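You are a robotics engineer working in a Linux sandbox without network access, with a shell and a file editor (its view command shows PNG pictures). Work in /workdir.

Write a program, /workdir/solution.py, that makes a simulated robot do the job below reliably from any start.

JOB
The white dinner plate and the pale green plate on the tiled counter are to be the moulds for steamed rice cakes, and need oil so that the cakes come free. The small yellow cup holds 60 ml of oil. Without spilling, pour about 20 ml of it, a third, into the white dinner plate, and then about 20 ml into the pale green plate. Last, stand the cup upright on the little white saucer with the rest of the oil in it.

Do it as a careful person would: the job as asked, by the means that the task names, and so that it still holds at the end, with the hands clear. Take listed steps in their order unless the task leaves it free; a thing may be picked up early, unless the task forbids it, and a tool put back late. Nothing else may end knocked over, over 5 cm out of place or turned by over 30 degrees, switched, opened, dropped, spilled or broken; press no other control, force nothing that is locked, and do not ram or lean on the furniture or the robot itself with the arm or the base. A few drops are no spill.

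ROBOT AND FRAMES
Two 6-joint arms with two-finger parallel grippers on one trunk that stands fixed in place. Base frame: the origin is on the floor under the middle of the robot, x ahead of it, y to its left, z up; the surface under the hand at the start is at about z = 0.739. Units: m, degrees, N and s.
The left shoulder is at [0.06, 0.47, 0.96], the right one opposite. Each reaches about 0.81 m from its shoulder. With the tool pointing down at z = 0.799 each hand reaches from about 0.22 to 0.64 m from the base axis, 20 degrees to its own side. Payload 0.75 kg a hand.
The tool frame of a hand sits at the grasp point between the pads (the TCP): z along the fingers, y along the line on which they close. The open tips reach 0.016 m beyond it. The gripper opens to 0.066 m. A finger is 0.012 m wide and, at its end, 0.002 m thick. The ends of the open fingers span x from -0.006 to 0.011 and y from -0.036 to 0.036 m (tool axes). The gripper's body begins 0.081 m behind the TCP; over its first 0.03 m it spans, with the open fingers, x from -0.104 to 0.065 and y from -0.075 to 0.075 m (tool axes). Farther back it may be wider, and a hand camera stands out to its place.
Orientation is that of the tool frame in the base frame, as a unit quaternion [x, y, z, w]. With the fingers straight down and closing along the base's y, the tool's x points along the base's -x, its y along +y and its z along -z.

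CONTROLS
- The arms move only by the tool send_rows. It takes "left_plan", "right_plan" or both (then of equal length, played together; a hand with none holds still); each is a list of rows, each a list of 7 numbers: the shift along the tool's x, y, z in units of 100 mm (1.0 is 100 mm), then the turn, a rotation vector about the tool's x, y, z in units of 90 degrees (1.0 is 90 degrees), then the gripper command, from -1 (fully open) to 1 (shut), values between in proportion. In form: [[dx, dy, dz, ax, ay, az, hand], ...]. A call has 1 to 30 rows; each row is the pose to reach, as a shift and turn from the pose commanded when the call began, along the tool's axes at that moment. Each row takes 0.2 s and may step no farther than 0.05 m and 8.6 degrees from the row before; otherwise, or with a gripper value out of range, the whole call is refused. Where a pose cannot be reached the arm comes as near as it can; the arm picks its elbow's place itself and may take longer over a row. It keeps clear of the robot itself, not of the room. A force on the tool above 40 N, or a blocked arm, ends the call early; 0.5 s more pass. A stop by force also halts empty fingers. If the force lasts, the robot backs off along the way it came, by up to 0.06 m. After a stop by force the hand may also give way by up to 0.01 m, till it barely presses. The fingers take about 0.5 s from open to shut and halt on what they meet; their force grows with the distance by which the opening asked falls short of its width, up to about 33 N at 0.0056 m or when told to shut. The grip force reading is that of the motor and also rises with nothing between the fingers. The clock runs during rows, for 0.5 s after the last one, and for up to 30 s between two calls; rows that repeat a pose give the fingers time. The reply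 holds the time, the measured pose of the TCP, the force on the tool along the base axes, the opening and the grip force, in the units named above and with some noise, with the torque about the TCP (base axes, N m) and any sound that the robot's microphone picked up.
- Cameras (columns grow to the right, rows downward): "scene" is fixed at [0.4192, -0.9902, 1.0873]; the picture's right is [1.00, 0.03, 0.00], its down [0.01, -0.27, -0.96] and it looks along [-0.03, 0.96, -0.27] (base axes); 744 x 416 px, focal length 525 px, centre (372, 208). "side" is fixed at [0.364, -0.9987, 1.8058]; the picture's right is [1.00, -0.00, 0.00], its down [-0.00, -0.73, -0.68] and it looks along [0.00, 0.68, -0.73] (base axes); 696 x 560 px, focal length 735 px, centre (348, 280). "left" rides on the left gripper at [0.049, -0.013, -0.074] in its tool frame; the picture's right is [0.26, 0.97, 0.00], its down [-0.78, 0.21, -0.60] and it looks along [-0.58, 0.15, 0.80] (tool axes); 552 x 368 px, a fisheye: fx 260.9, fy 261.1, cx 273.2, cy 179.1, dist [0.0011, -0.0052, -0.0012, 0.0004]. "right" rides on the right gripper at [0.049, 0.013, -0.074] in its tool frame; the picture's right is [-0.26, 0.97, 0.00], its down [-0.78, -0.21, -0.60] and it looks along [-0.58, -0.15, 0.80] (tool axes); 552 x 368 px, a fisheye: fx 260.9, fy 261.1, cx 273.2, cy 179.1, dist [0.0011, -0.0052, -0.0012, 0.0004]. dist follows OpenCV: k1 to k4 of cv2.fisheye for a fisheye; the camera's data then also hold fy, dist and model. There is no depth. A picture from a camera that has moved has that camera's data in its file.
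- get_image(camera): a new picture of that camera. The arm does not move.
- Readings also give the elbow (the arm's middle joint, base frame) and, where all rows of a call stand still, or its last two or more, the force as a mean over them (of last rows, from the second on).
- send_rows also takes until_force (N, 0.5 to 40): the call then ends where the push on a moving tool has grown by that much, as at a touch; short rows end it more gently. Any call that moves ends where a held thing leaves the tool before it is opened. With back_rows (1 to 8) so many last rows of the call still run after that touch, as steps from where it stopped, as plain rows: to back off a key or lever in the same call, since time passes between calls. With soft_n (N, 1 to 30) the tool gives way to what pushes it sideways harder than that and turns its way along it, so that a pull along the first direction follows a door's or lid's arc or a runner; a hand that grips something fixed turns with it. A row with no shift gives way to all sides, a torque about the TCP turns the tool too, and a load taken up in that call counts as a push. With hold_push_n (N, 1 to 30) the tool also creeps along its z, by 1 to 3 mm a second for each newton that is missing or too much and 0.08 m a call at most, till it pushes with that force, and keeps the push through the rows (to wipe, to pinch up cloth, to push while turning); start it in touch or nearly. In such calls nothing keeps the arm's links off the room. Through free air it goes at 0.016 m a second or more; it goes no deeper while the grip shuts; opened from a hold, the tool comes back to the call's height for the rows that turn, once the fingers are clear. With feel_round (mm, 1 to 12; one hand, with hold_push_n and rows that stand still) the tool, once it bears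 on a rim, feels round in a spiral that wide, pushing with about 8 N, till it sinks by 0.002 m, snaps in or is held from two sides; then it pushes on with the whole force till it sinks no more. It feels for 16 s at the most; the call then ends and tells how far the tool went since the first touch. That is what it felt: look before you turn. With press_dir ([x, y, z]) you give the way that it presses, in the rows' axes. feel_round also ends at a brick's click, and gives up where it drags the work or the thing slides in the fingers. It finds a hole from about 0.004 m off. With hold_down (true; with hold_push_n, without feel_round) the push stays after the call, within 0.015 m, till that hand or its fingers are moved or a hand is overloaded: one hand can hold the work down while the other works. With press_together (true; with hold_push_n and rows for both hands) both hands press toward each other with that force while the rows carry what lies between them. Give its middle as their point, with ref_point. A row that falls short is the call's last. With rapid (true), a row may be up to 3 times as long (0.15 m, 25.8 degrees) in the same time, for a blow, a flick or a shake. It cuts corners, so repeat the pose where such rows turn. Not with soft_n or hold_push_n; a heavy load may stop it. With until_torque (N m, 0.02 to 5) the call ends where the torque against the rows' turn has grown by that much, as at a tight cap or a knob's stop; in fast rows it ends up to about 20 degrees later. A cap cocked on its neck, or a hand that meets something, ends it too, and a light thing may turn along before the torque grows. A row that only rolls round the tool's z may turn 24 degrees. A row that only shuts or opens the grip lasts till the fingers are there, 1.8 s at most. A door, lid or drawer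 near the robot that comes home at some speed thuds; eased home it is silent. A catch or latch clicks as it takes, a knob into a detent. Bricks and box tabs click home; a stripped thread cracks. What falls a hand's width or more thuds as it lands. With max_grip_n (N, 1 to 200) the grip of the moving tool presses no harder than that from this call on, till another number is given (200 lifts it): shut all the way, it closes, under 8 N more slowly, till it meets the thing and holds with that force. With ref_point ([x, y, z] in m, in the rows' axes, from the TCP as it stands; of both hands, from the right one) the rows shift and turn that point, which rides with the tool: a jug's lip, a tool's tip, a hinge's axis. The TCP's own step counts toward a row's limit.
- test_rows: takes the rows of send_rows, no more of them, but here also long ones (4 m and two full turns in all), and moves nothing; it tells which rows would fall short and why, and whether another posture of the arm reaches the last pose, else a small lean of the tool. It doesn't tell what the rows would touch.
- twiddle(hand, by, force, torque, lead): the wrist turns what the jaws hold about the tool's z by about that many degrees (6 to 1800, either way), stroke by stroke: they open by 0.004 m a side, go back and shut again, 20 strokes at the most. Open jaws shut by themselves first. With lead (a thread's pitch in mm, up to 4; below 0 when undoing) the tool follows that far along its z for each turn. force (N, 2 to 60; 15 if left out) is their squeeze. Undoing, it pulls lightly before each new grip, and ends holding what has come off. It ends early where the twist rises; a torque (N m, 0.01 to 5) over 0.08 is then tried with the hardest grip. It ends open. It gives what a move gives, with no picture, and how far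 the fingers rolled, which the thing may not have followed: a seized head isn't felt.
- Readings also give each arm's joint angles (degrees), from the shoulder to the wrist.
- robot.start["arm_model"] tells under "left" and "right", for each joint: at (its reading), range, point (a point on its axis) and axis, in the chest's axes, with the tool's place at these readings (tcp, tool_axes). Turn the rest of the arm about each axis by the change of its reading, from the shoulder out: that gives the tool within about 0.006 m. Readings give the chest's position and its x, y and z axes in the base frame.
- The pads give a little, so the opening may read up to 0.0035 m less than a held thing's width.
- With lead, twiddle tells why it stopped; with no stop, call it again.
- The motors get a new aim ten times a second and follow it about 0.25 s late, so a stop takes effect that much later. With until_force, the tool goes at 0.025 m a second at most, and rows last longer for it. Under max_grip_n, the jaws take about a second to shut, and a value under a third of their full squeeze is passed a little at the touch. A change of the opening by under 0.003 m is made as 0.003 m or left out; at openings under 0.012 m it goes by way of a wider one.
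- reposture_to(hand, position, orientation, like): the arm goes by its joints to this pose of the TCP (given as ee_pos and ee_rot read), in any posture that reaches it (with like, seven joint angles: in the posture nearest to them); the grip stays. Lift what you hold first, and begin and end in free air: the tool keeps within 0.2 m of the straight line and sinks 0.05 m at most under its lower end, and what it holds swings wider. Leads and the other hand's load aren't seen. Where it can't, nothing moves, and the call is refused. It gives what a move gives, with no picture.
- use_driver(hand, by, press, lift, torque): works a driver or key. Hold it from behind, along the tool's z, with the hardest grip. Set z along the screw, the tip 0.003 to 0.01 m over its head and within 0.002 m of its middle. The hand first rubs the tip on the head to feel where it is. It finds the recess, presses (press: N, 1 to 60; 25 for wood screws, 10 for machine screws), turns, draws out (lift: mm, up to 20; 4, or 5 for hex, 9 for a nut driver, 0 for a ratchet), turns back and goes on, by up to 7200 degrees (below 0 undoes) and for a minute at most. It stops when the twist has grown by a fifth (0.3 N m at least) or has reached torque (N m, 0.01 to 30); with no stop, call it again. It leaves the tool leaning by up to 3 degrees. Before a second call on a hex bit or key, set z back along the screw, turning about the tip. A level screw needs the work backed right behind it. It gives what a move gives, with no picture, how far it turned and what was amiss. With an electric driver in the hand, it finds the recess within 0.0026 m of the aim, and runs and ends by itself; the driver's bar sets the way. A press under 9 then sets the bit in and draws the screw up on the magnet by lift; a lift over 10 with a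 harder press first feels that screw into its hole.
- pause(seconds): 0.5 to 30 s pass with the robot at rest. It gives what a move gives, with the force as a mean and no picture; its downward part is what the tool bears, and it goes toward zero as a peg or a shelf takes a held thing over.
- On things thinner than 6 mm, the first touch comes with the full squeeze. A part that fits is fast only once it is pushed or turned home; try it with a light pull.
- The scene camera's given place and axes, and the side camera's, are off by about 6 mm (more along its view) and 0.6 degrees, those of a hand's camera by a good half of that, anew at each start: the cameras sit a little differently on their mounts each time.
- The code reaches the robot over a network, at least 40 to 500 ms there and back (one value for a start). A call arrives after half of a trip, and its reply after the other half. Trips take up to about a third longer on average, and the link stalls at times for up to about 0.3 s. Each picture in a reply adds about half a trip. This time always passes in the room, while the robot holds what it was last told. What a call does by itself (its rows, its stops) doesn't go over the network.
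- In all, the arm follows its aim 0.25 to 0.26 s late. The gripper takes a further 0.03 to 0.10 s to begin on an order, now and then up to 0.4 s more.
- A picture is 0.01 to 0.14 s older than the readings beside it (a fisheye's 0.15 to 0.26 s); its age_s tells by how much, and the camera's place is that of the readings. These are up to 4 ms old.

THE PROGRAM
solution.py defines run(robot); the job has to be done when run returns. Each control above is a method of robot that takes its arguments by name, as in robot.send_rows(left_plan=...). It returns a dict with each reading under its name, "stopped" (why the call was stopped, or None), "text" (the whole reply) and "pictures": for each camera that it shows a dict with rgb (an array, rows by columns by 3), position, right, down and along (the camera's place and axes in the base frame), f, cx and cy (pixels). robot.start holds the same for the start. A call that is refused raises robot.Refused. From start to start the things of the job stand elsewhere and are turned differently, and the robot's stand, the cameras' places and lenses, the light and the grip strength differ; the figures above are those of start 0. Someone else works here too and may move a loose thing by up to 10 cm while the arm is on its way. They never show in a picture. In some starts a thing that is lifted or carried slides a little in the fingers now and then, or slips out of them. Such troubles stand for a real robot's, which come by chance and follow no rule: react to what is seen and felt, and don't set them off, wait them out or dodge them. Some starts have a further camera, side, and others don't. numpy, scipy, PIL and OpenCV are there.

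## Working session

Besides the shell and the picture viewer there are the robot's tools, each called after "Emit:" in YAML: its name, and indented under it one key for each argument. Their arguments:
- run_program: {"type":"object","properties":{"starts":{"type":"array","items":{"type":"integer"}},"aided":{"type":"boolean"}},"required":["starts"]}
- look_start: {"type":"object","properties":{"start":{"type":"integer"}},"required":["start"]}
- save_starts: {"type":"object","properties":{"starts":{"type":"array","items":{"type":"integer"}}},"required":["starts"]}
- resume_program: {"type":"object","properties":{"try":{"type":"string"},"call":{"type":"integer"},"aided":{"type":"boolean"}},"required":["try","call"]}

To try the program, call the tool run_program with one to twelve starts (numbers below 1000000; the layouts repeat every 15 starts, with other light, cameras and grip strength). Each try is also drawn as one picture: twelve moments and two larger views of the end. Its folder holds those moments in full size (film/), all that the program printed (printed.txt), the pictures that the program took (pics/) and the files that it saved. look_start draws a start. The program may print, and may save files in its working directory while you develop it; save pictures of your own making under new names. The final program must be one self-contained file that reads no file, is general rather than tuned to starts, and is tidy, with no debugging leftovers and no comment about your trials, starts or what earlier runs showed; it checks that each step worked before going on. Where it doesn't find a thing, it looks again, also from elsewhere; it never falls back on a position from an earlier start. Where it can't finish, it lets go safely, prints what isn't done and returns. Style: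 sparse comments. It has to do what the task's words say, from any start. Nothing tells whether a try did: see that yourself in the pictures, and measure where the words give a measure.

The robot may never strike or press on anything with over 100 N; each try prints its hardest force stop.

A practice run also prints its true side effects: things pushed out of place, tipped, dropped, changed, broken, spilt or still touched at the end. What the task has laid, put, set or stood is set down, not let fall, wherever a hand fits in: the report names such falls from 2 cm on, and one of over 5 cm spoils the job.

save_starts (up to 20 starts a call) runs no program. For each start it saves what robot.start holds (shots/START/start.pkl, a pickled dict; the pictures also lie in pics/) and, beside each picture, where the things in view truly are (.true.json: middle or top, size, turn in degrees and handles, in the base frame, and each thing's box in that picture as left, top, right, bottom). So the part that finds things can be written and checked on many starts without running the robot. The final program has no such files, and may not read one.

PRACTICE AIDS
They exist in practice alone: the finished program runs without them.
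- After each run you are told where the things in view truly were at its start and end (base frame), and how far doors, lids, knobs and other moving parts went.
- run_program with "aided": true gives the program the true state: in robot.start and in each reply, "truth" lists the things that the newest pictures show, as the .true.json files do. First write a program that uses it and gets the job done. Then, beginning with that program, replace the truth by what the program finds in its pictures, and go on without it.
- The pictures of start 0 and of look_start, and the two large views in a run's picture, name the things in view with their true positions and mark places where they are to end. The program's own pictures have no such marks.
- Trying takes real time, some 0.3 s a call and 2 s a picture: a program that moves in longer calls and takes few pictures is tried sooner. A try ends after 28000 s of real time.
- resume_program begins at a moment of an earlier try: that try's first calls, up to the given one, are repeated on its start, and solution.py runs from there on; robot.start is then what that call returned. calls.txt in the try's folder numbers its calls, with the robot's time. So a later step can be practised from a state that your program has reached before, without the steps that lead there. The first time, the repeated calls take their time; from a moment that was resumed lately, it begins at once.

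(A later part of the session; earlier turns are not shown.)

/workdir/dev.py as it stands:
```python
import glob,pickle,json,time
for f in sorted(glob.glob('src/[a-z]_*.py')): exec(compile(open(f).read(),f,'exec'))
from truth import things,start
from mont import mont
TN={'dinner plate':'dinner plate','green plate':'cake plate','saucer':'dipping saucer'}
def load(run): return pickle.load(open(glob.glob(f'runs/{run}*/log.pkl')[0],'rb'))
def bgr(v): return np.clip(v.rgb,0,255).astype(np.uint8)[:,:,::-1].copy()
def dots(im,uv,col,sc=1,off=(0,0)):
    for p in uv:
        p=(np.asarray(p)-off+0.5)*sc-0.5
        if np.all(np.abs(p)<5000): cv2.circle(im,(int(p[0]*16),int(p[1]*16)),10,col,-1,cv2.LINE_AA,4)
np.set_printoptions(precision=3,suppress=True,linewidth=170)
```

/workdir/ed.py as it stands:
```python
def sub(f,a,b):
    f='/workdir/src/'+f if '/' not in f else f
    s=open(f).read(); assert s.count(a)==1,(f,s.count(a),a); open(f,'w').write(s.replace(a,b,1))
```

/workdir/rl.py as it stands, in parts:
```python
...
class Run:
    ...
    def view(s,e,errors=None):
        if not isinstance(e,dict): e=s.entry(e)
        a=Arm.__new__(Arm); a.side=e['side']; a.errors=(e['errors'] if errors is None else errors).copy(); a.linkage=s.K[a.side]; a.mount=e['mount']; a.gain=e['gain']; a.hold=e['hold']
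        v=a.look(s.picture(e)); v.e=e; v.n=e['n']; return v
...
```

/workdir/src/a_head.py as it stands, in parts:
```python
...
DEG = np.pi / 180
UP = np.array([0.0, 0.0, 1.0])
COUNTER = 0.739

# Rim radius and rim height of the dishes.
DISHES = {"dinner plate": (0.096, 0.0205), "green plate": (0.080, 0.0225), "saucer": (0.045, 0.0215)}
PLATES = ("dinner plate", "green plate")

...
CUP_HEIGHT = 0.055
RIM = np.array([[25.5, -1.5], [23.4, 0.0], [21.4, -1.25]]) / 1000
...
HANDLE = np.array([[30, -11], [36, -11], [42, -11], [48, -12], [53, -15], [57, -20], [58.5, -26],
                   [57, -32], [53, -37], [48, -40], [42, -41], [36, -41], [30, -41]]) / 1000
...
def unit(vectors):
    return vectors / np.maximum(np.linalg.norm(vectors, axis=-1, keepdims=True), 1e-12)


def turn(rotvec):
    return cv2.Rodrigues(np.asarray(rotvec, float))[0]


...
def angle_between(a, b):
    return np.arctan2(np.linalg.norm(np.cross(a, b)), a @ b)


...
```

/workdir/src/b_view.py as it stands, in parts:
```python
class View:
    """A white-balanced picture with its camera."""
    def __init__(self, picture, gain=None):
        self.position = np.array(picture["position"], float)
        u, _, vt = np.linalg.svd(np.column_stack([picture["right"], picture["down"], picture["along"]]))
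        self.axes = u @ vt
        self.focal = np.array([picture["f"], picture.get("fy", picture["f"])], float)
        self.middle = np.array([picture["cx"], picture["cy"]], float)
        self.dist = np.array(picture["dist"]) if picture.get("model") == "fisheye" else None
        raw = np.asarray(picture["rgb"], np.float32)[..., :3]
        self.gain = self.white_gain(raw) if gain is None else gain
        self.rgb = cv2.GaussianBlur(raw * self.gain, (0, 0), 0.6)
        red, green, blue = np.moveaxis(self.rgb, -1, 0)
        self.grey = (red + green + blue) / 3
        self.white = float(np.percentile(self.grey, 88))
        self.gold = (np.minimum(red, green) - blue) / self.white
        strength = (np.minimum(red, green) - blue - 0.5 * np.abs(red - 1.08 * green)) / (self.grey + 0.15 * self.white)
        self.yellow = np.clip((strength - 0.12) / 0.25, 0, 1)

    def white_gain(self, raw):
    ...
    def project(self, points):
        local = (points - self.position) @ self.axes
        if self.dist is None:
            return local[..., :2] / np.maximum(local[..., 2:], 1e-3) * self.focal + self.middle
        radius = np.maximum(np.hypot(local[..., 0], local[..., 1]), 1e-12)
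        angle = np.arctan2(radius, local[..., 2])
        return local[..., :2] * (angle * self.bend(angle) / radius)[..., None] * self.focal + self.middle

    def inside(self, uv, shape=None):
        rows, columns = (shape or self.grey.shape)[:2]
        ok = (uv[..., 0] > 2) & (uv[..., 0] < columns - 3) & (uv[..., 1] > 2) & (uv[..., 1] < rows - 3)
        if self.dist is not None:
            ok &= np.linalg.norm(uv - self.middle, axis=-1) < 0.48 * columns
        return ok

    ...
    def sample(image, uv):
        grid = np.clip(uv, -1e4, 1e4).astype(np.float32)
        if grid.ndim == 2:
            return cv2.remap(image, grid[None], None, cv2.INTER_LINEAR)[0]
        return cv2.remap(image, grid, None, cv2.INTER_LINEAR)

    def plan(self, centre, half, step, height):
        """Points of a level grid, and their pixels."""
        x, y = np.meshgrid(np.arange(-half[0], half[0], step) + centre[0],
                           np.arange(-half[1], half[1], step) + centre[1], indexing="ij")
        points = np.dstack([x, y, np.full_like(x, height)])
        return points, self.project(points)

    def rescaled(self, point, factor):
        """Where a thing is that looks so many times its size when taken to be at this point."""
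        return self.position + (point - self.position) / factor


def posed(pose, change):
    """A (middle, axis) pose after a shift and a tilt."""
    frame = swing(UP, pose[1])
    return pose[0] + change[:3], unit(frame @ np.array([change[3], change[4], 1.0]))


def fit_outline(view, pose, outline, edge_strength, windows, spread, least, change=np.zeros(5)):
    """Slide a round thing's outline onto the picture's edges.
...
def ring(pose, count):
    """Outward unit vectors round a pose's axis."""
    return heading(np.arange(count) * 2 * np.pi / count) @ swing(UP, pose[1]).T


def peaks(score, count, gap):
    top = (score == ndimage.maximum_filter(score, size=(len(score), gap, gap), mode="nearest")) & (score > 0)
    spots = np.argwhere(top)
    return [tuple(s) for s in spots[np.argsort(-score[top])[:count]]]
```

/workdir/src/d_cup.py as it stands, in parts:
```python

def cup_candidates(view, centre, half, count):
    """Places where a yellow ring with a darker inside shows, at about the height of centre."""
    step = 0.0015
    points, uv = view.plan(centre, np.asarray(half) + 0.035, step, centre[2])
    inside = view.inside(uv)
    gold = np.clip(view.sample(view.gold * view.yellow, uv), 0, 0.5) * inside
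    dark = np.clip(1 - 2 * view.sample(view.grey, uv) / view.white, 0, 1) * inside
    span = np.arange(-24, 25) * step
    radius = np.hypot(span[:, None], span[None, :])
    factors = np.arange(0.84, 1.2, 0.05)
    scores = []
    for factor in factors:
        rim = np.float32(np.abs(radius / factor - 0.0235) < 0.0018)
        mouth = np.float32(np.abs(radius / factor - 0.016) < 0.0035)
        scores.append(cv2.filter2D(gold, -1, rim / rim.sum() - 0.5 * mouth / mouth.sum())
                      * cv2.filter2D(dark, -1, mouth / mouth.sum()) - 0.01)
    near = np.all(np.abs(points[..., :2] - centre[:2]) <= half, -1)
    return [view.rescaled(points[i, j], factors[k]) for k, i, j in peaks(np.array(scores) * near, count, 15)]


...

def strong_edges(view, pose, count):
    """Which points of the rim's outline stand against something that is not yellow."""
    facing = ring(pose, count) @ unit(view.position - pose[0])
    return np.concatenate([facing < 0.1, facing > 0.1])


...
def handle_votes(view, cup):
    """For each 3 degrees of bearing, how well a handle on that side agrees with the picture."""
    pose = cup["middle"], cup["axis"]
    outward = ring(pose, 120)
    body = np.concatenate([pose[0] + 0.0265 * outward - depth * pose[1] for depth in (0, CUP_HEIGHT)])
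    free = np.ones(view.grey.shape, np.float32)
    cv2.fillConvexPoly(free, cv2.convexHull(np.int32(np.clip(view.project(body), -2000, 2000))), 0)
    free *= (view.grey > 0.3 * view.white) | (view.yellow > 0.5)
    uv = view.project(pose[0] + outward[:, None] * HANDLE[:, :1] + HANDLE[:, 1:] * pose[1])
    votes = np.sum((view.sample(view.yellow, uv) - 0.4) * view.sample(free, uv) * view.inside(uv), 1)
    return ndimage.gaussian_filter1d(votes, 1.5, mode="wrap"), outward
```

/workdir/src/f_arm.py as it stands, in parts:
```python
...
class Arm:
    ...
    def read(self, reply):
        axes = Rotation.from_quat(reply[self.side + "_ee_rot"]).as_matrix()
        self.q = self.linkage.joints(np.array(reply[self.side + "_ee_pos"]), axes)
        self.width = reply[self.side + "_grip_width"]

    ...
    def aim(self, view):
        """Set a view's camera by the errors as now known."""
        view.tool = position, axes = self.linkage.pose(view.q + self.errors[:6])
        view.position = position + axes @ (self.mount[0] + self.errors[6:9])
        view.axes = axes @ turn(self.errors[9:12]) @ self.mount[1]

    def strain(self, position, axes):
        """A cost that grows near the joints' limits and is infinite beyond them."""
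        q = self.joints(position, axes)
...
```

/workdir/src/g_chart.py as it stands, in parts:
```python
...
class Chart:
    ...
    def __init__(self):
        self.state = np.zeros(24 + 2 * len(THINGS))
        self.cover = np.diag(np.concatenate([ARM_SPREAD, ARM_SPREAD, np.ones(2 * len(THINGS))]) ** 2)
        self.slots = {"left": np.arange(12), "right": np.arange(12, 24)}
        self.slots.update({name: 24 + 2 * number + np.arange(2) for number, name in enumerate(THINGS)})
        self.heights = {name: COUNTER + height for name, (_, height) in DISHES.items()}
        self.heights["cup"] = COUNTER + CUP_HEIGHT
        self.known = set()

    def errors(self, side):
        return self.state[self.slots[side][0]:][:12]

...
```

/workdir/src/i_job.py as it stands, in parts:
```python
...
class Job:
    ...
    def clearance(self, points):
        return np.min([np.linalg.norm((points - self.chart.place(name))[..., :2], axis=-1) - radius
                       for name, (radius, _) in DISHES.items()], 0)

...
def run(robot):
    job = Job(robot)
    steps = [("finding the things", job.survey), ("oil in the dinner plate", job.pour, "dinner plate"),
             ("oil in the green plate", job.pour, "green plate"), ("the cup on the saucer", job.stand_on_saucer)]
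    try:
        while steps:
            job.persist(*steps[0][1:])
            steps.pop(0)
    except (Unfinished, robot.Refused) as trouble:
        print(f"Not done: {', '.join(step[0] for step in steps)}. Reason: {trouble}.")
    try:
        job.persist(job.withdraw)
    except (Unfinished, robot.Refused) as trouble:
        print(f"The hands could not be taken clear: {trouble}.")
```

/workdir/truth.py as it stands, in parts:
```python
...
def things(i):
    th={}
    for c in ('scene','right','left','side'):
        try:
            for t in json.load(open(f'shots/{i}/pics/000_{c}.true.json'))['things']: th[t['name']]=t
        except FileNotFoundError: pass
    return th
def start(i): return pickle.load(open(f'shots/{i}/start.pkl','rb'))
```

View /workdir/v/m.png

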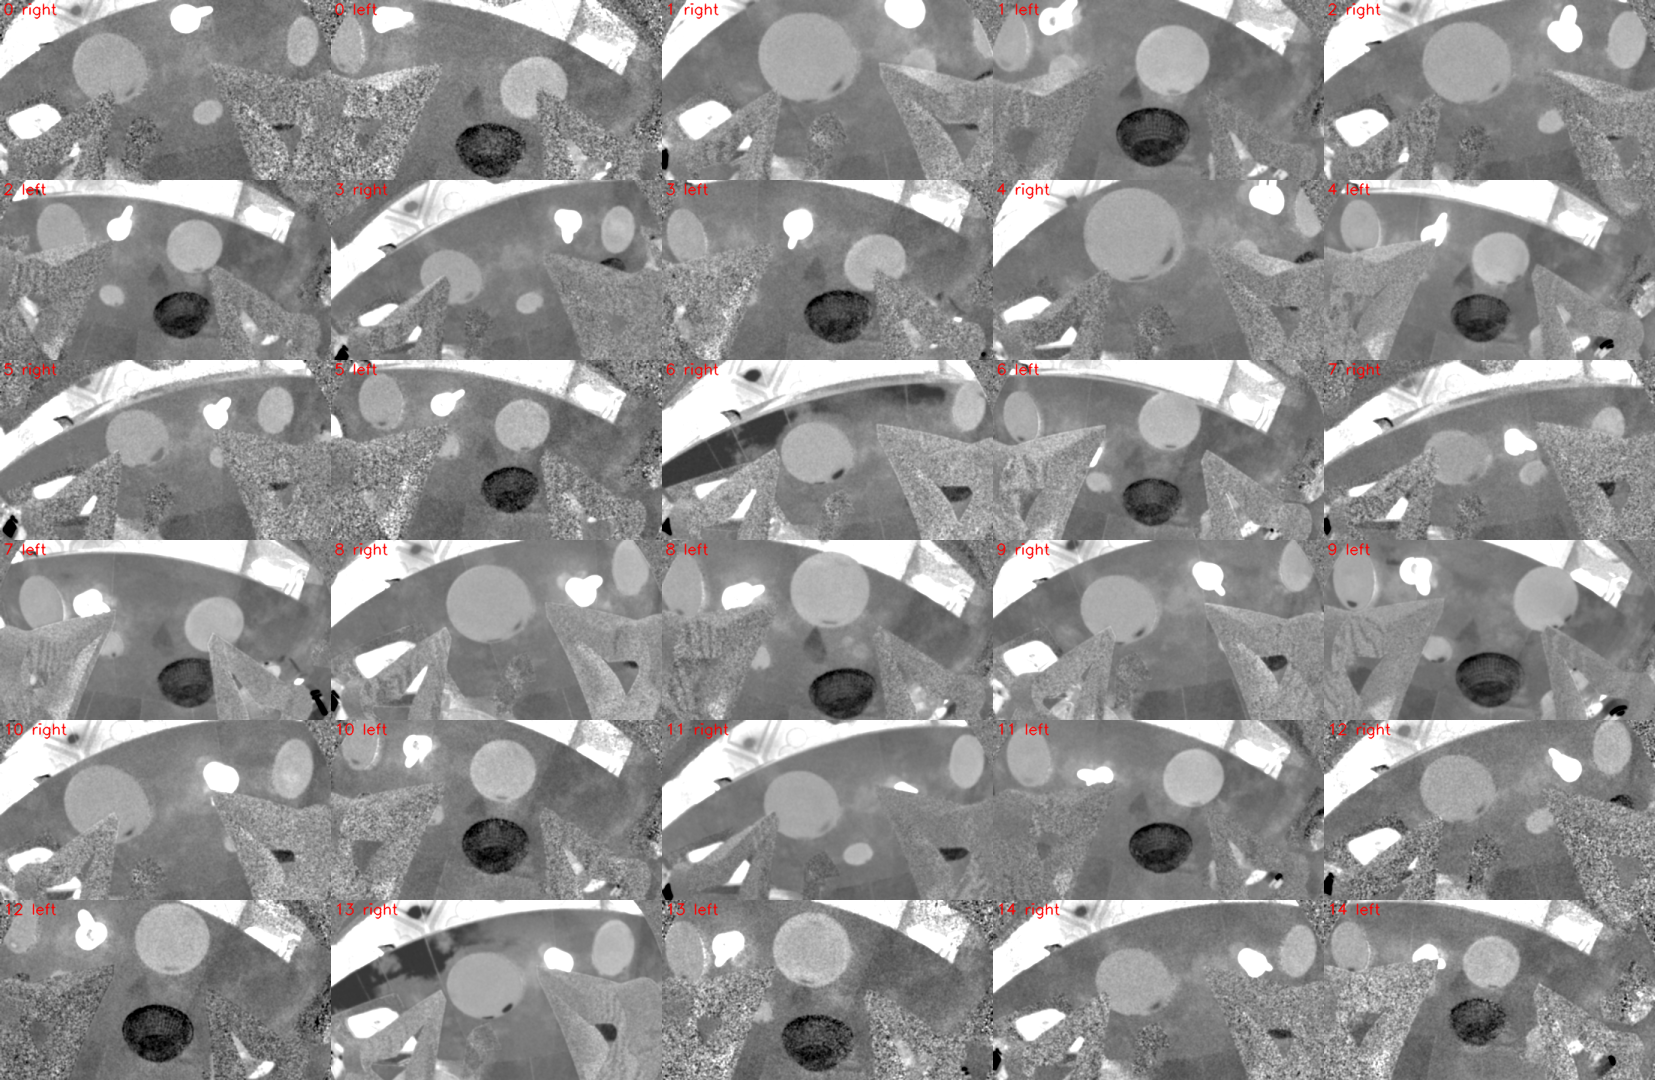

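```bash
cd /workdir; cp -r src src_old1; cat > src/c_dish.py <<'E'


def clear_of_hand(view):
    """Where neither a dark hand nor the cup is in the way."""
    if not hasattr(view, "clear"):
        dark = cv2.morphologyEx(np.uint8(view.grey < 0.3 * view.white), cv2.MORPH_OPEN, np.ones((5, 5)))
        blocked = np.float32(dark | (view.yellow > 0.3))
        if view.held is not None:
            blocked = np.maximum(blocked, cup_mask(view, view.held))
        view.clear = 1 - cv2.dilate(blocked, np.ones((7, 7)))
    return view.clear


def dish_candidates(view, name, centre, half, count):
    """Places round which the tint falls off at the dish's radius."""
    radius, height, tint = DISHES[name]
    step = 0.002 if radius < 0.06 else 0.003
    points, uv = view.plan(centre, np.asarray(half) + 1.15 * radius, step, COUNTER + height)
    plan = cv2.GaussianBlur(view.sample(cv2.GaussianBlur(view.logs @ np.float32(tint), (0, 0), 1.0), uv), (0, 0), 0.8)
    seen = cv2.erode(np.float32(view.shows(uv, clear_of_hand(view))), np.ones((3, 3)))
    fall = -(cv2.Sobel(plan, -1, 0, 1) + 1j * cv2.Sobel(plan, -1, 1, 0)) / 8
    power = np.abs(fall) / (np.abs(fall) + 0.004) * seen
    factors = np.arange(0.88, 1.13, step / radius)
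    span = np.arange(-int(1.2 * radius / step), int(1.2 * radius / step) + 1) * step
    offset = -(span[:, None] + 1j * span[None, :])
    scores = []
    for factor in factors:
        band = np.exp(-0.5 * ((np.abs(offset) - factor * radius) / (0.7 * step)) ** 2)
        band /= band.sum()
        vote = sum(fftconvolve(power * np.exp(1j * n * np.angle(fall)), band * np.exp(-1j * n * np.angle(offset)), "same")
                   for n in (1, 2, 3)).real / 3
        scores.append(vote / (0.25 + 0.75 * np.maximum(fftconvolve(seen, band, "same"), 0.25)))
    near = np.all(np.abs(points[..., :2] - centre[:2]) <= half, -1)
    return [view.rescaled(points[i, j], factors[k])
            for k, i, j in peaks(np.array(scores) * near, count, int(0.4 * radius / step) | 1)]


def fit_dish(view, name, middle):
    """Fit a dish's outline; gives the middle of its rim, how much of it is seen and fits, and its colour."""
    radius, height, tint = DISHES[name]
    layers, clear = view.logs @ np.float32([tint, (1, 1, 1)]).T, clear_of_hand(view)
    profile = np.array([[radius, 0], [0.99 * radius, -0.002], [0.55 * radius, -height]])

    def outline(pose):
        return silhouette(view, pose, profile, 120)

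    def edge_strength(uv, along):
        across = sum(view.sample(layers, uv + along[:, None] * s) for s in (-3, -1.5, 0, 1.5, 3)) / 5
        fall = -ndimage.gaussian_filter1d(across[..., 0], 4, 1, order=1, mode="nearest") * 4
        light = np.abs(ndimage.gaussian_filter1d(across[..., 1], 2, 1, order=1, mode="nearest")) * 4
        return np.maximum(fall, 0) * (1 + light / (light + 0.1)), np.mean(view.shows(uv, clear), 1) > 0.8

    wide = np.clip(0.005 * view.focal[0] / np.linalg.norm(middle - view.position), 3, 8)
    spread = np.array([0.01, 0.01, 0.01, 1.0 * DEG, 1.0 * DEG])
    change, seen, error, _ = fit_outline(view, (middle, UP), outline, edge_strength,
                                         (wide, wide, 0.6 * wide, 2.5, 2.5), spread, 0.005)
    pose = posed((middle, UP), change)
    uv = view.project(np.concatenate([pose[0] + share * radius * ring(pose, 60) for share in (0.7, 0.8, 0.9)]))
    colours = view.sample(view.rgb, uv)[view.shows(uv, clear)] + 1
    if len(colours) < 10:
        return None
    red, green, blue = colours.T / colours.mean(1)
    return {"middle": pose[0], "seen": seen.mean(), "fits": np.sum(seen & (error < 1.2)) / max(seen.sum(), 1),
            "green": np.median(green - red), "warm": np.median(green - blue), "bright": np.median(colours) / view.white}


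def is_dish(dish, name, expected):
    """Whether a fit is that dish; less of it need be seen where it is expected."""
    greens = (0.03, 0.13) if name == "green plate" else (-0.06, 0.025)
    least_seen, least_fits = (0.2, 0.65) if expected else (0.4, 0.75)
    return (greens[0] < dish["green"] < greens[1] and dish["warm"] < 0.14 and dish["bright"] > 0.5
            and dish["seen"] > least_seen and dish["fits"] > least_fits)
E
python3 - <<'E'
from ed import sub
sub('a_head.py','''# Rim radius and rim height of the dishes.
DISHES = {"dinner plate": (0.096, 0.0205), "green plate": (0.080, 0.0225), "saucer": (0.045, 0.0215)}
''','''# Rim radius, rim height, and the mix of red, green and blue in which a dish stands out from the counter.
DISHES = {"dinner plate": (0.096, 0.0205, (0.6, 0.4, -1.0)), "green plate": (0.080, 0.0225, (-0.5, 0.9, -0.4)),
          "saucer": (0.045, 0.0215, (0.6, 0.4, -1.0))}
''')
sub('b_view.py','''        self.gold = (np.minimum(red, green) - blue) / self.white
''','''        self.logs = np.log(self.rgb + 0.1 * self.white)
''')
sub('b_view.py','''        self.yellow = np.clip((strength - 0.12) / 0.25, 0, 1)
''','''        self.yellow = np.clip((cv2.GaussianBlur(strength, (0, 0), 0.7) - 0.27) / 0.2, 0, 1)
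        self.held = None
''')
sub('b_view.py','''    def plan(self''','''    def shows(self, uv, mask):
        return (self.sample(mask, uv) > 0.5) & self.inside(uv)

    def plan(self''')
sub('b_view.py','''def peaks(''','''def silhouette(view, pose, profile, count, sign=1):
    """Points on the outer (or inner) edge of a round thing as this camera sees it, and their outward directions."""
    outward = ring(pose, count)
    middle, axis = pose
    across = unit(np.cross(np.cross(axis, outward), middle + profile[1, 0] * outward - view.position))
    across *= sign * np.sign(np.sum(across * outward, 1))[:, None]
    corners = profile[np.argmax(np.column_stack([np.sum(across * outward, 1), across @ axis]) @ profile.T, 1)]
    return middle + corners[:, :1] * outward + corners[:, 1:] * axis, across


def cup_mask(view, pose):
    """The part of the picture that the cup's body covers."""
    body = np.concatenate([pose[0] + 0.0265 * ring(pose, 36) - depth * pose[1] for depth in (0, CUP_HEIGHT)])
    hull = cv2.convexHull(np.int32(np.clip(view.project(body), -2000, 2000)))
    return cv2.fillConvexPoly(np.zeros(view.grey.shape, np.float32), hull, 1)


def peaks(''')
s=open('src/d_cup.py').read()
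a=s.index('def cup_candidates'); b=s.index('def strong_edges')
s=s[:a]+'''def yellow_places(view):
    """Rough places of the cup's rim, from the yellow patches over the counter that are about its size."""
    labels, count = ndimage.label(cv2.morphologyEx(np.uint8(view.yellow > 0.6), cv2.MORPH_CLOSE, np.ones((3, 3))))
    points, uv = view.plan((0.5, 0.0), (0.26, 0.55), 0.003, COUNTER + 0.6 * CUP_HEIGHT)
    shown = view.sample(np.float32(labels), np.round(uv)) * view.inside(uv)
    found = []
    for label in np.unique(shown)[1:]:
        place = points[shown == label].mean(0)
        size = np.sum(labels == label) * (np.linalg.norm(place - view.position) / view.focal[0] / 0.055) ** 2
        if 0.2 < size < 2.5:
            found.append((size, place + 0.4 * CUP_HEIGHT * UP))
    return [place for _, place in sorted(found, key=lambda item: -item[0])]


def rim_outline(view, pose, count):
    """The outer and the inner edge of the rim."""
    return tuple(map(np.concatenate, zip(*(silhouette(view, pose, RIM, count, sign) for sign in (1, -1)))))


def cup_layers(view):
    """Brightness and yellowness, both free of the exposure."""
    return view.logs @ np.float32([[1 / 3, 1 / 3, 1 / 3], [0.75, 0.75, -1.5]]).T


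'''+s[b:]
a=s.index('    body = np.concatenate([pose[0] + 0.0265'); b=s.index('    uv = view.project(pose[0] + outward[:, None] * HANDLE')
s=s[:a]+'''    free = (1 - cup_mask(view, pose)) * ((view.grey > 0.3 * view.white) | (view.yellow > 0.3))
'''+s[b:]
open('src/d_cup.py','w').write(s)
sub('f_arm.py','''        view.axes = axes @ turn(self.errors[9:12]) @ self.mount[1]
''','''        view.axes = axes @ turn(self.errors[9:12]) @ self.mount[1]
        if self.hold is not None:
            view.held = position + axes @ self.hold[0], axes @ self.hold[1]
''')
sub('g_chart.py','for name, (_, height) in DISHES.items()}','for name, (_, height, _) in DISHES.items()}')
sub('i_job.py','for name, (radius, _) in DISHES.items()], 0)','for name, (radius, *_) in DISHES.items()], 0)')
E
cat > sets.py <<'E'
from rl import *
def all_views(which='s5r'):
    """yields label, view, {name: true place}"""
    def tp(th): 
        d={n:np.array([*th[m]['centre'][:2],COUNTER+DISHES[n][1]]) for n,m in TN.items() if m in th}
        d['cup']=np.array(th['small cup']['centre'])+[0,0,.0275]; return d
    if 's' in which:
        for i in range(15):
            for h in ('right','left'): yield f's{i}{h[0]}',View(start(i)['pictures'][h]),tp(things(i))
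    if '5' in which:
        for st in (1,8,12):
            log=pickle.load(open(f'runs/005_start{st}/log.pkl','rb'))
            for k,e in enumerate(log):
                if e['cam']!='scene': yield f'5_{st}_{k}',View(e['pic'],View(start(st)['pictures'][e['cam']]).gain),tp(things(st))
    if 'r' in which:
        r=Run('007')
        for e in r.looks[2:40]: yield f"7_{e['n']}",r.view(e),tp(e['truth'])
E
cat > t18.py <<'E'
from sets import *
import sys
rows=[]
t0=time.time()
for lab,v,T in all_views(sys.argv[1]):
    for name in DISHES:
        tr=T[name]; d=np.linalg.norm(tr-v.position); el=90-angle_between(unit(v.position-tr),UP)/DEG
        uv=v.project(tr+DISHES[name][0]*ring((tr,UP),60)); vis=v.shows(uv,clear_of_hand(v)).mean()
        F=[fit_dish(v,name,m) for m in dish_candidates(v,name,np.array([.5,0,tr[2]]),(.24,.5),4)]
        for k,f in enumerate(F):
            if f:
                ang=angle_between(unit(f['middle']-v.position),unit(tr-v.position))/DEG; rr=np.linalg.norm(f['middle']-v.position)/d-1
                rows.append(dict(lab=lab,name=name,k=k,vis=vis,el=el,d=d,ang=ang,rr=rr,err=f['middle']-tr,**f))
        rows.append(dict(lab=lab,name=name,k=-1,vis=vis,el=el,d=d))
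pickle.dump(rows,open('rows.pkl','wb')); print(time.time()-t0)
E
cat > t19.py <<'E'
from dev import *
rows=pickle.load(open('rows.pkl','rb'))
fmt=lambda r:f"{r['lab']:8} {r['name'][:6]} k{r['k']} vis {r['vis']:.2f} el {r['el']:.0f} d {r['d']:.2f} ang {r['ang']:.1f} rr {r['rr']:.3f} seen {r['seen']:.2f} fits {r['fits']:.2f} g {r['green']:.3f} w {r['warm']:.3f} b {r['bright']:.2f} {np.round(r['err']*1e3)}"
good=lambda r:r['ang']<7 and abs(r['rr'])<0.13
print('--- false with fits>0.55')
for r in rows:
    if r['k']>=0 and not good(r) and r['fits']>0.55 and r['seen']>.18 and (r['name']=='green plate')==(r['green']>0.027): print(fmt(r),'ACC' if is_dish(r,r['name'],True) else '')
print('--- missed')
n=0
for h in rows:
    if h['k']==-1 and h['vis']>0.3 and h['el']>25:
        R=[r for r in rows if r['lab']==h['lab'] and r['name']==h['name'] and r['k']>=0 and good(r)]; n+=1
        if not R: print('none',h)
        elif not any(is_dish(r,r['name'],h['vis']<0.55) for r in R): print(fmt(R[0]))
print(n)
for name in DISHES:
    R=[r for r in rows if r['k']>=0 and r['name']==name and good(r) and is_dish(r,name,True)]
    for key in ('fits','green','warm','bright','rr'): print(name,key,np.percentile([r[key] for r in R],[0,5,25,50,75,95,100]))
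E
python3 t18.py s5r; python3 t19.py
```

```text
116.01596021652222
--- false with fits>0.55
s0r      saucer k1 vis 0.70 el 48 d 0.46 ang 26.3 rr 0.287 seen 0.23 fits 0.96 g -0.911 w -0.035 b 0.34 [ 76. 256.  31.] 
s0l      dinner k0 vis 0.23 el 35 d 0.54 ang 68.8 rr -0.098 seen 1.00 fits 0.63 g -0.982 w -0.039 b 0.34 [265. 519.  32.] 
s0l      dinner k1 vis 0.23 el 35 d 0.54 ang 66.6 rr -0.182 seen 0.77 fits 0.60 g -1.049 w -0.045 b 0.31 [211. 503.  32.] 
s0l      saucer k1 vis 0.00 el 40 d 0.48 ang 81.7 rr 0.061 seen 0.22 fits 0.81 g -0.124 w 0.087 b 0.48 [-328.  556.  -54.] 
s0l      saucer k2 vis 0.00 el 40 d 0.48 ang 43.6 rr 0.248 seen 0.87 fits 0.71 g -1.018 w -0.039 b 0.24 [125. 394. -52.] 
s1r      saucer k1 vis 0.30 el 53 d 0.35 ang 69.0 rr 0.593 seen 0.18 fits 1.00 g -0.097 w 0.264 b 0.47 [  55. -537.  -37.] 
s1r      saucer k3 vis 0.30 el 53 d 0.35 ang 28.7 rr 0.684 seen 0.24 fits 0.76 g -0.879 w -0.038 b 0.38 [181. 272.  28.] 
s1l      dinner k0 vis 0.40 el 38 d 0.52 ang 65.0 rr -0.088 seen 1.00 fits 0.66 g -0.946 w -0.041 b 0.38 [242. 473.  22.] 
s1l      dinner k1 vis 0.40 el 38 d 0.52 ang 67.2 rr 0.156 seen 1.00 fits 0.61 g -1.010 w -0.046 b 0.33 [346. 512. -40.] 
s1l      dinner k2 vis 0.40 el 38 d 0.52 ang 65.4 rr 0.159 seen 1.00 fits 0.62 g -1.002 w -0.044 b 0.35 [353. 490. -42.] 
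s2r      dinner k1 vis 0.97 el 66 d 0.34 ang 38.6 rr 1.034 seen 0.19 fits 0.87 g -0.089 w 0.268 b 0.48 [ 201. -423.  -41.] 
s2r      saucer k1 vis 0.53 el 42 d 0.46 ang 64.0 rr 0.159 seen 0.23 fits 1.00 g -0.091 w 0.265 b 0.48 [-101. -515.   33.] 
s2l      dinner k0 vis 0.73 el 51 d 0.52 ang 60.8 rr 0.421 seen 1.00 fits 0.69 g -1.038 w -0.049 b 0.31 [378. 551. -57.] 
s2l      dinner k1 vis 0.73 el 51 d 0.52 ang 57.2 rr -0.020 seen 0.87 fits 0.64 g -0.994 w -0.048 b 0.32 [196. 454.  57.] 
s2l      saucer k1 vis 0.78 el 48 d 0.55 ang 23.6 rr 0.100 seen 0.94 fits 0.58 g -0.898 w -0.045 b 0.42 [ 36. 236. -37.] 
s2l      saucer k2 vis 0.78 el 48 d 0.55 ang 34.7 rr 0.141 seen 1.00 fits 0.56 g -1.054 w -0.050 b 0.31 [ 67. 351.  12.] 
s3r      dinner k1 vis 0.85 el 55 d 0.47 ang 58.6 rr 0.447 seen 0.22 fits 1.00 g -0.906 w -0.043 b 0.30 [199. 551. -47.] 
s3r      saucer k1 vis 1.00 el 47 d 0.52 ang 33.4 rr 0.011 seen 0.32 fits 0.68 g -1.017 w -0.043 b 0.27 [-82. 287.  40.] 
s3r      saucer k2 vis 1.00 el 47 d 0.52 ang 33.2 rr 0.246 seen 0.34 fits 0.73 g -1.091 w -0.045 b 0.24 [-27. 352. -48.] 
s3l      dinner k0 vis 0.37 el 38 d 0.54 ang 66.5 rr -0.190 seen 0.92 fits 0.64 g -0.997 w -0.043 b 0.31 [150. 521.  34.] 
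s3l      dinner k1 vis 0.37 el 38 d 0.54 ang 68.0 rr -0.035 seen 1.00 fits 0.62 g -0.951 w -0.038 b 0.36 [226. 549.  -0.] 
s3l      saucer k0 vis 0.00 el 41 d 0.50 ang 41.6 rr 0.149 seen 1.00 fits 0.57 g -1.007 w -0.041 b 0.31 [117. 371.  -2.] 
s3l      saucer k1 vis 0.00 el 41 d 0.50 ang 39.0 rr 0.129 seen 1.00 fits 0.59 g -1.040 w -0.047 b 0.31 [112. 344.  -5.] 
s3l      saucer k2 vis 0.00 el 41 d 0.50 ang 45.9 rr 0.169 seen 1.00 fits 0.62 g -1.011 w -0.042 b 0.29 [ 60. 424. -55.] 
s4l      dinner k0 vis 0.53 el 44 d 0.57 ang 57.2 rr 0.009 seen 1.00 fits 0.74 g -0.936 w -0.039 b 0.40 [278. 467.  30.] 
s4l      saucer k0 vis 0.07 el 52 d 0.50 ang 62.9 rr 0.122 seen 0.36 fits 0.67 g -0.095 w 0.064 b 0.69 [-243.  494.  -57.] 
s4l      saucer k1 vis 0.07 el 52 d 0.50 ang 57.5 rr 0.027 seen 0.33 fits 0.62 g -0.044 w 0.077 b 0.42 [-247.  415.  -52.] 
s4l      saucer k2 vis 0.07 el 52 d 0.50 ang 56.3 rr 0.021 seen 0.26 fits 0.61 g -0.060 w 0.051 b 0.36 [-247.  402.  -56.] 
s4l      saucer k3 vis 0.07 el 52 d 0.50 ang 66.4 rr 0.162 seen 0.34 fits 0.61 g -0.078 w 0.096 b 0.47 [-250.  535.  -49.] 
s5r      saucer k1 vis 0.40 el 52 d 0.51 ang 23.7 rr 0.532 seen 0.23 fits 1.00 g -0.915 w -0.036 b 0.34 [223. 300. -11.] 
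s5l      dinner k0 vis 0.93 el 48 d 0.55 ang 59.2 rr -0.059 seen 1.00 fits 0.76 g -0.993 w -0.045 b 0.32 [201. 486.  45.] 
s5l      dinner k1 vis 0.93 el 48 d 0.55 ang 60.7 rr 0.119 seen 1.00 fits 0.81 g -0.943 w -0.043 b 0.38 [282. 520.  -4.] 
s5l      saucer k1 vis 0.48 el 56 d 0.49 ang 30.8 rr 0.350 seen 1.00 fits 0.83 g -1.096 w -0.052 b 0.30 [192. 289. -39.] 
s6r      saucer k0 vis 0.00 el 38 d 0.57 ang 40.1 rr -0.031 seen 0.33 fits 0.60 g -0.047 w 0.063 b 0.47 [-351.  148.  -47.] 
s6r      saucer k2 vis 0.00 el 38 d 0.57 ang 49.8 rr -0.444 seen 0.28 fits 0.58 g 0.018 w 0.147 b 0.43 [-393. -187.   39.] 
s6l      dinner k0 vis 0.53 el 40 d 0.60 ang 57.0 rr -0.148 seen 1.00 fits 0.63 g -0.982 w -0.043 b 0.32 [184. 502.  45.] 
s6l      dinner k2 vis 0.53 el 40 d 0.60 ang 83.8 rr -0.103 seen 0.33 fits 0.72 g -1.018 w 0.432 b 0.34 [-235.  722.  -57.] 
s6l      saucer k0 vis 0.92 el 45 d 0.54 ang 60.7 rr -0.168 seen 0.32 fits 0.71 g -1.038 w 0.445 b 0.30 [-369.  346.   10.] 
s6l      saucer k1 vis 0.92 el 45 d 0.54 ang 61.1 rr -0.230 seen 0.35 fits 0.74 g -1.033 w 0.443 b 0.31 [-372.  328.   39.] 
s7r      saucer k2 vis 0.85 el 51 d 0.50 ang 45.1 rr 0.197 seen 0.24 fits 0.72 g -0.147 w 0.084 b 0.57 [-266.  333.  -52.] 
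s7l      dinner k1 vis 0.70 el 42 d 0.51 ang 69.4 rr 0.302 seen 0.85 fits 0.74 g -0.988 w -0.038 b 0.33 [325. 593. -42.] 
s7l      dinner k2 vis 0.70 el 42 d 0.51 ang 66.7 rr -0.080 seen 0.70 fits 0.58 g -0.977 w -0.042 b 0.32 [164. 510.  40.] 
s8r      saucer k0 vis 0.00 el 43 d 0.48 ang 18.1 rr 0.463 seen 0.24 fits 1.00 g -0.932 w -0.046 b 0.32 [137. 252.   6.] 
s8r      saucer k1 vis 0.00 el 43 d 0.48 ang 16.0 rr 0.313 seen 0.22 fits 0.73 g -0.744 w -0.037 b 0.36 [ 93. 192.  20.] 
s8l      dinner k0 vis 0.25 el 39 d 0.49 ang 70.1 rr -0.091 seen 1.00 fits 0.61 g -1.030 w -0.049 b 0.32 [197. 499.  39.] 
s8l      dinner k1 vis 0.25 el 39 d 0.49 ang 72.1 rr 0.043 seen 1.00 fits 0.67 g -0.976 w -0.042 b 0.38 [262. 526.  25.] 
s8l      saucer k3 vis 0.53 el 45 d 0.43 ang 74.0 rr 0.171 seen 0.20 fits 0.71 g -0.176 w 0.076 b 0.50 [-311.  472.  -43.] 
s9r      dinner k1 vis 0.85 el 61 d 0.38 ang 31.2 rr 0.872 seen 0.23 fits 0.82 g -0.087 w 0.247 b 0.53 [ 154. -406.  -48.] 
s9r      saucer k0 vis 0.00 el 45 d 0.47 ang 71.1 rr 0.188 seen 0.42 fits 1.00 g -0.088 w 0.263 b 0.53 [ -86. -596.   31.] 
s9l      dinner k0 vis 0.30 el 41 d 0.51 ang 61.3 rr -0.131 seen 1.00 fits 0.58 g -0.995 w -0.044 b 0.32 [184. 453.  33.] 
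s9l      dinner k1 vis 0.30 el 41 d 0.51 ang 65.4 rr 0.284 seen 1.00 fits 0.71 g -1.014 w -0.044 b 0.31 [375. 518. -54.] 
s9l      dinner k2 vis 0.30 el 41 d 0.51 ang 63.6 rr -0.010 seen 1.00 fits 0.67 g -0.896 w -0.038 b 0.37 [250. 474.  19.] 
s9l      dinner k3 vis 0.30 el 41 d 0.51 ang 64.3 rr 0.198 seen 1.00 fits 0.81 g -0.990 w -0.042 b 0.33 [339. 498. -35.] 
s9l      saucer k2 vis 0.72 el 49 d 0.44 ang 55.1 rr -0.090 seen 0.42 fits 0.65 g 0.027 w 0.157 b 0.36 [-333.  198.  -44.] 
s10r     saucer k1 vis 0.00 el 40 d 0.43 ang 17.1 rr 0.596 seen 0.24 fits 0.83 g -0.916 w -0.040 b 0.34 [177. 241. -32.] 
s10l     dinner k0 vis 0.38 el 41 d 0.57 ang 67.5 rr 0.181 seen 1.00 fits 0.74 g -1.086 w -0.049 b 0.31 [410. 559. -73.] 
s10l     saucer k3 vis 0.33 el 52 d 0.47 ang 20.8 rr 0.197 seen 0.84 fits 0.63 g -0.878 w -0.044 b 0.44 [ 86. 175. -73.] 
s11r     dinner k1 vis 0.88 el 60 d 0.39 ang 64.4 rr 1.048 seen 0.33 fits 0.74 g -0.959 w -0.047 b 0.32 [350. 627. -20.] 
s11l     dinner k0 vis 0.50 el 43 d 0.53 ang 58.9 rr -0.118 seen 0.90 fits 0.70 g -0.973 w -0.046 b 0.33 [181. 462.  31.] 
s11l     dinner k1 vis 0.50 el 43 d 0.53 ang 60.3 rr 0.058 seen 1.00 fits 0.77 g -0.936 w -0.044 b 0.38 [260. 486. -18.] 
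s11l     dinner k3 vis 0.50 el 43 d 0.53 ang 83.1 rr 0.381 seen 0.19 fits 0.91 g -0.014 w 0.038 b 0.49 [275. 809. -54.] 
s11l     saucer k0 vis 0.00 el 42 d 0.55 ang 22.1 rr -0.151 seen 0.28 fits 0.62 g -0.066 w 0.252 b 0.63 [-145.  145.  -52.] 
s12r     dinner k2 vis 0.92 el 63 d 0.40 ang 31.4 rr 0.927 seen 0.36 fits 0.58 g -0.014 w 0.042 b 0.41 [ 369. -297.  -47.] 
s12r     saucer k1 vis 0.75 el 49 d 0.47 ang 31.3 rr 0.465 seen 0.24 fits 0.79 g -0.839 w -0.045 b 0.31 [ 26. 373. -47.] 
s12l     dinner k0 vis 0.35 el 38 d 0.54 ang 66.8 rr -0.020 seen 1.00 fits 0.78 g -0.962 w -0.049 b 0.38 [307. 498.  -7.] 
s12l     dinner k1 vis 0.35 el 38 d 0.54 ang 65.0 rr -0.215 seen 0.86 fits 0.69 g -0.990 w -0.053 b 0.31 [209. 479.  38.] 
s12l     saucer k3 vis 0.00 el 45 d 0.46 ang 30.7 rr -0.057 seen 1.00 fits 0.57 g -0.869 w -0.049 b 0.42 [ 44. 235.   2.] 
s13l     dinner k0 vis 0.27 el 36 d 0.51 ang 60.7 rr -0.184 seen 0.85 fits 0.73 g -1.000 w -0.044 b 0.33 [164. 444.  32.] 
s13l     dinner k1 vis 0.27 el 36 d 0.51 ang 61.9 rr -0.052 seen 1.00 fits 0.63 g -0.962 w -0.037 b 0.37 [233. 456.  10.] 
s14r     dinner k1 vis 0.88 el 59 d 0.39 ang 61.4 rr 1.090 seen 0.25 fits 0.97 g -0.944 w -0.041 b 0.35 [347. 620. -45.] 
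s14r     saucer k0 vis 0.00 el 47 d 0.45 ang 19.0 rr 0.349 seen 0.24 fits 0.66 g -0.897 w -0.044 b 0.36 [151. 176.  37.] 
s14r     saucer k1 vis 0.00 el 47 d 0.45 ang 20.0 rr 0.444 seen 0.34 fits 0.66 g -0.948 w -0.045 b 0.34 [176. 212.  25.] 
s14l     dinner k0 vis 0.45 el 42 d 0.60 ang 51.0 rr -0.163 seen 0.89 fits 0.75 g -0.983 w -0.035 b 0.33 [143. 462.  32.] 
s14l     saucer k3 vis 0.50 el 52 d 0.51 ang 42.3 rr 0.369 seen 0.57 fits 0.71 g -0.029 w 0.043 b 0.40 [126. 449. -49.] 
5_1_0    dinner k1 vis 0.87 el 70 d 0.37 ang 64.6 rr 0.503 seen 0.24 fits 0.86 g -0.974 w -0.046 b 0.33 [174. 488.  34.] 
5_1_0    dinner k2 vis 0.87 el 70 d 0.37 ang 66.4 rr 0.995 seen 0.23 fits 0.89 g -0.941 w -0.045 b 0.35 [276. 621. -44.] 
5_1_0    saucer k1 vis 0.35 el 62 d 0.39 ang 31.0 rr 0.491 seen 0.33 fits 0.59 g -0.953 w -0.045 b 0.34 [165. 272.  35.] 
5_1_1    dinner k1 vis 0.88 el 67 d 0.35 ang 32.3 rr 0.812 seen 0.21 fits 0.68 g -0.086 w 0.227 b 0.53 [ 207. -319.  -49.] 
5_1_1    saucer k1 vis 0.93 el 67 d 0.35 ang 63.4 rr 0.477 seen 0.38 fits 1.00 g -0.088 w 0.241 b 0.51 [  65. -466.   15.] 
5_1_2    dinner k1 vis 0.75 el 79 d 0.26 ang 60.7 rr 1.037 seen 0.38 fits 0.84 g -0.944 w -0.039 b 0.33 [160. 431.  50.] 
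5_1_2    dinner k2 vis 0.75 el 79 d 0.26 ang 61.2 rr 1.317 seen 0.22 fits 0.85 g -0.960 w -0.043 b 0.32 [176. 499.  25.] 
5_1_2    dinner k3 vis 0.75 el 79 d 0.26 ang 59.6 rr 1.725 seen 0.18 fits 0.91 g -0.687 w -0.031 b 0.38 [258. 563. -26.] 
5_1_2    saucer k0 vis 0.25 el 45 d 0.36 ang 81.9 rr -0.012 seen 0.55 fits 0.59 g -0.061 w 0.170 b 0.67 [  29. -470.   28.] 
5_1_2    saucer k1 vis 0.25 el 45 d 0.36 ang 21.8 rr 0.528 seen 0.22 fits 0.77 g -0.692 w -0.031 b 0.35 [153. 202.  35.] 
5_1_2    saucer k2 vis 0.25 el 45 d 0.36 ang 22.0 rr 0.571 seen 0.22 fits 0.73 g -0.687 w -0.030 b 0.35 [161. 214.  31.] 
5_1_2    saucer k3 vis 0.25 el 45 d 0.36 ang 21.5 rr 0.876 seen 0.23 fits 0.61 g -0.713 w -0.033 b 0.34 [220. 294. -20.] 
5_1_3    dinner k0 vis 0.67 el 76 d 0.23 ang 57.8 rr 1.673 seen 0.55 fits 0.71 g -0.945 w -0.041 b 0.37 [194. 486.  19.] 
5_1_3    dinner k2 vis 0.67 el 76 d 0.23 ang 61.6 rr 2.229 seen 0.60 fits 0.58 g -0.959 w -0.043 b 0.38 [236. 613.  24.] 
5_1_3    saucer k3 vis 1.00 el 38 d 0.36 ang 18.4 rr 0.940 seen 1.00 fits 0.62 g -0.852 w -0.036 b 0.40 [ 91. 360. -13.] 
5_1_4    saucer k0 vis 0.00 el 47 d 0.30 ang 85.9 rr 0.315 seen 0.41 fits 0.90 g -0.065 w 0.190 b 0.62 [  41. -479.    7.] 
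5_1_4    saucer k1 vis 0.00 el 47 d 0.30 ang 84.1 rr 0.390 seen 0.62 fits 0.60 g -0.068 w 0.183 b 0.57 [  80. -484.    1.] 
5_1_4    saucer k3 vis 0.00 el 47 d 0.30 ang 90.0 rr 0.240 seen 0.28 fits 0.56 g -0.090 w 0.249 b 0.49 [ -25. -480.   15.] 
5_1_5    green  k0 vis 0.00 el 29 d 0.52 ang 90.9 rr -0.211 seen 0.29 fits 0.57 g 0.036 w 0.133 b 0.52 [-186. -642.  -49.] 
5_1_7    dinner k2 vis 0.87 el 86 d 0.25 ang 52.3 rr 1.191 seen 0.50 fits 0.57 g -0.026 w 0.058 b 0.36 [ 335. -280.  -54.] 
5_1_7    saucer k0 vis 0.37 el 47 d 0.34 ang 84.0 rr 0.103 seen 0.66 fits 0.94 g -0.065 w 0.193 b 0.57 [  41. -473.   12.] 
5_1_7    saucer k2 vis 0.37 el 47 d 0.34 ang 79.4 rr 0.467 seen 0.30 fits 1.00 g -0.063 w 0.174 b 0.48 [ 206. -504.  -30.] 
5_1_8    saucer k2 vis 0.38 el 32 d 0.33 ang 3.1 rr 0.217 seen 0.41 fits 0.61 g -0.028 w 0.051 b 0.68 [ 17.  68. -27.] 
5_1_9    dinner k0 vis 0.37 el 54 d 0.32 ang 72.6 rr 0.475 seen 1.00 fits 0.70 g -1.003 w -0.047 b 0.36 [150. 455.  34.] 
5_1_9    dinner k1 vis 0.37 el 54 d 0.32 ang 77.2 rr 1.392 seen 1.00 fits 0.78 g -0.949 w -0.041 b 0.40 [337. 674. -38.] 
5_1_10   dinner k0 vis 0.00 el 56 d 0.27 ang 80.9 rr 0.769 seen 0.28 fits 0.88 g -0.928 w -0.042 b 0.36 [172. 472.  20.] 
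5_1_10   dinner k1 vis 0.00 el 56 d 0.27 ang 84.6 rr 1.460 seen 0.23 fits 1.00 g -0.983 w -0.045 b 0.38 [269. 627. -20.] 
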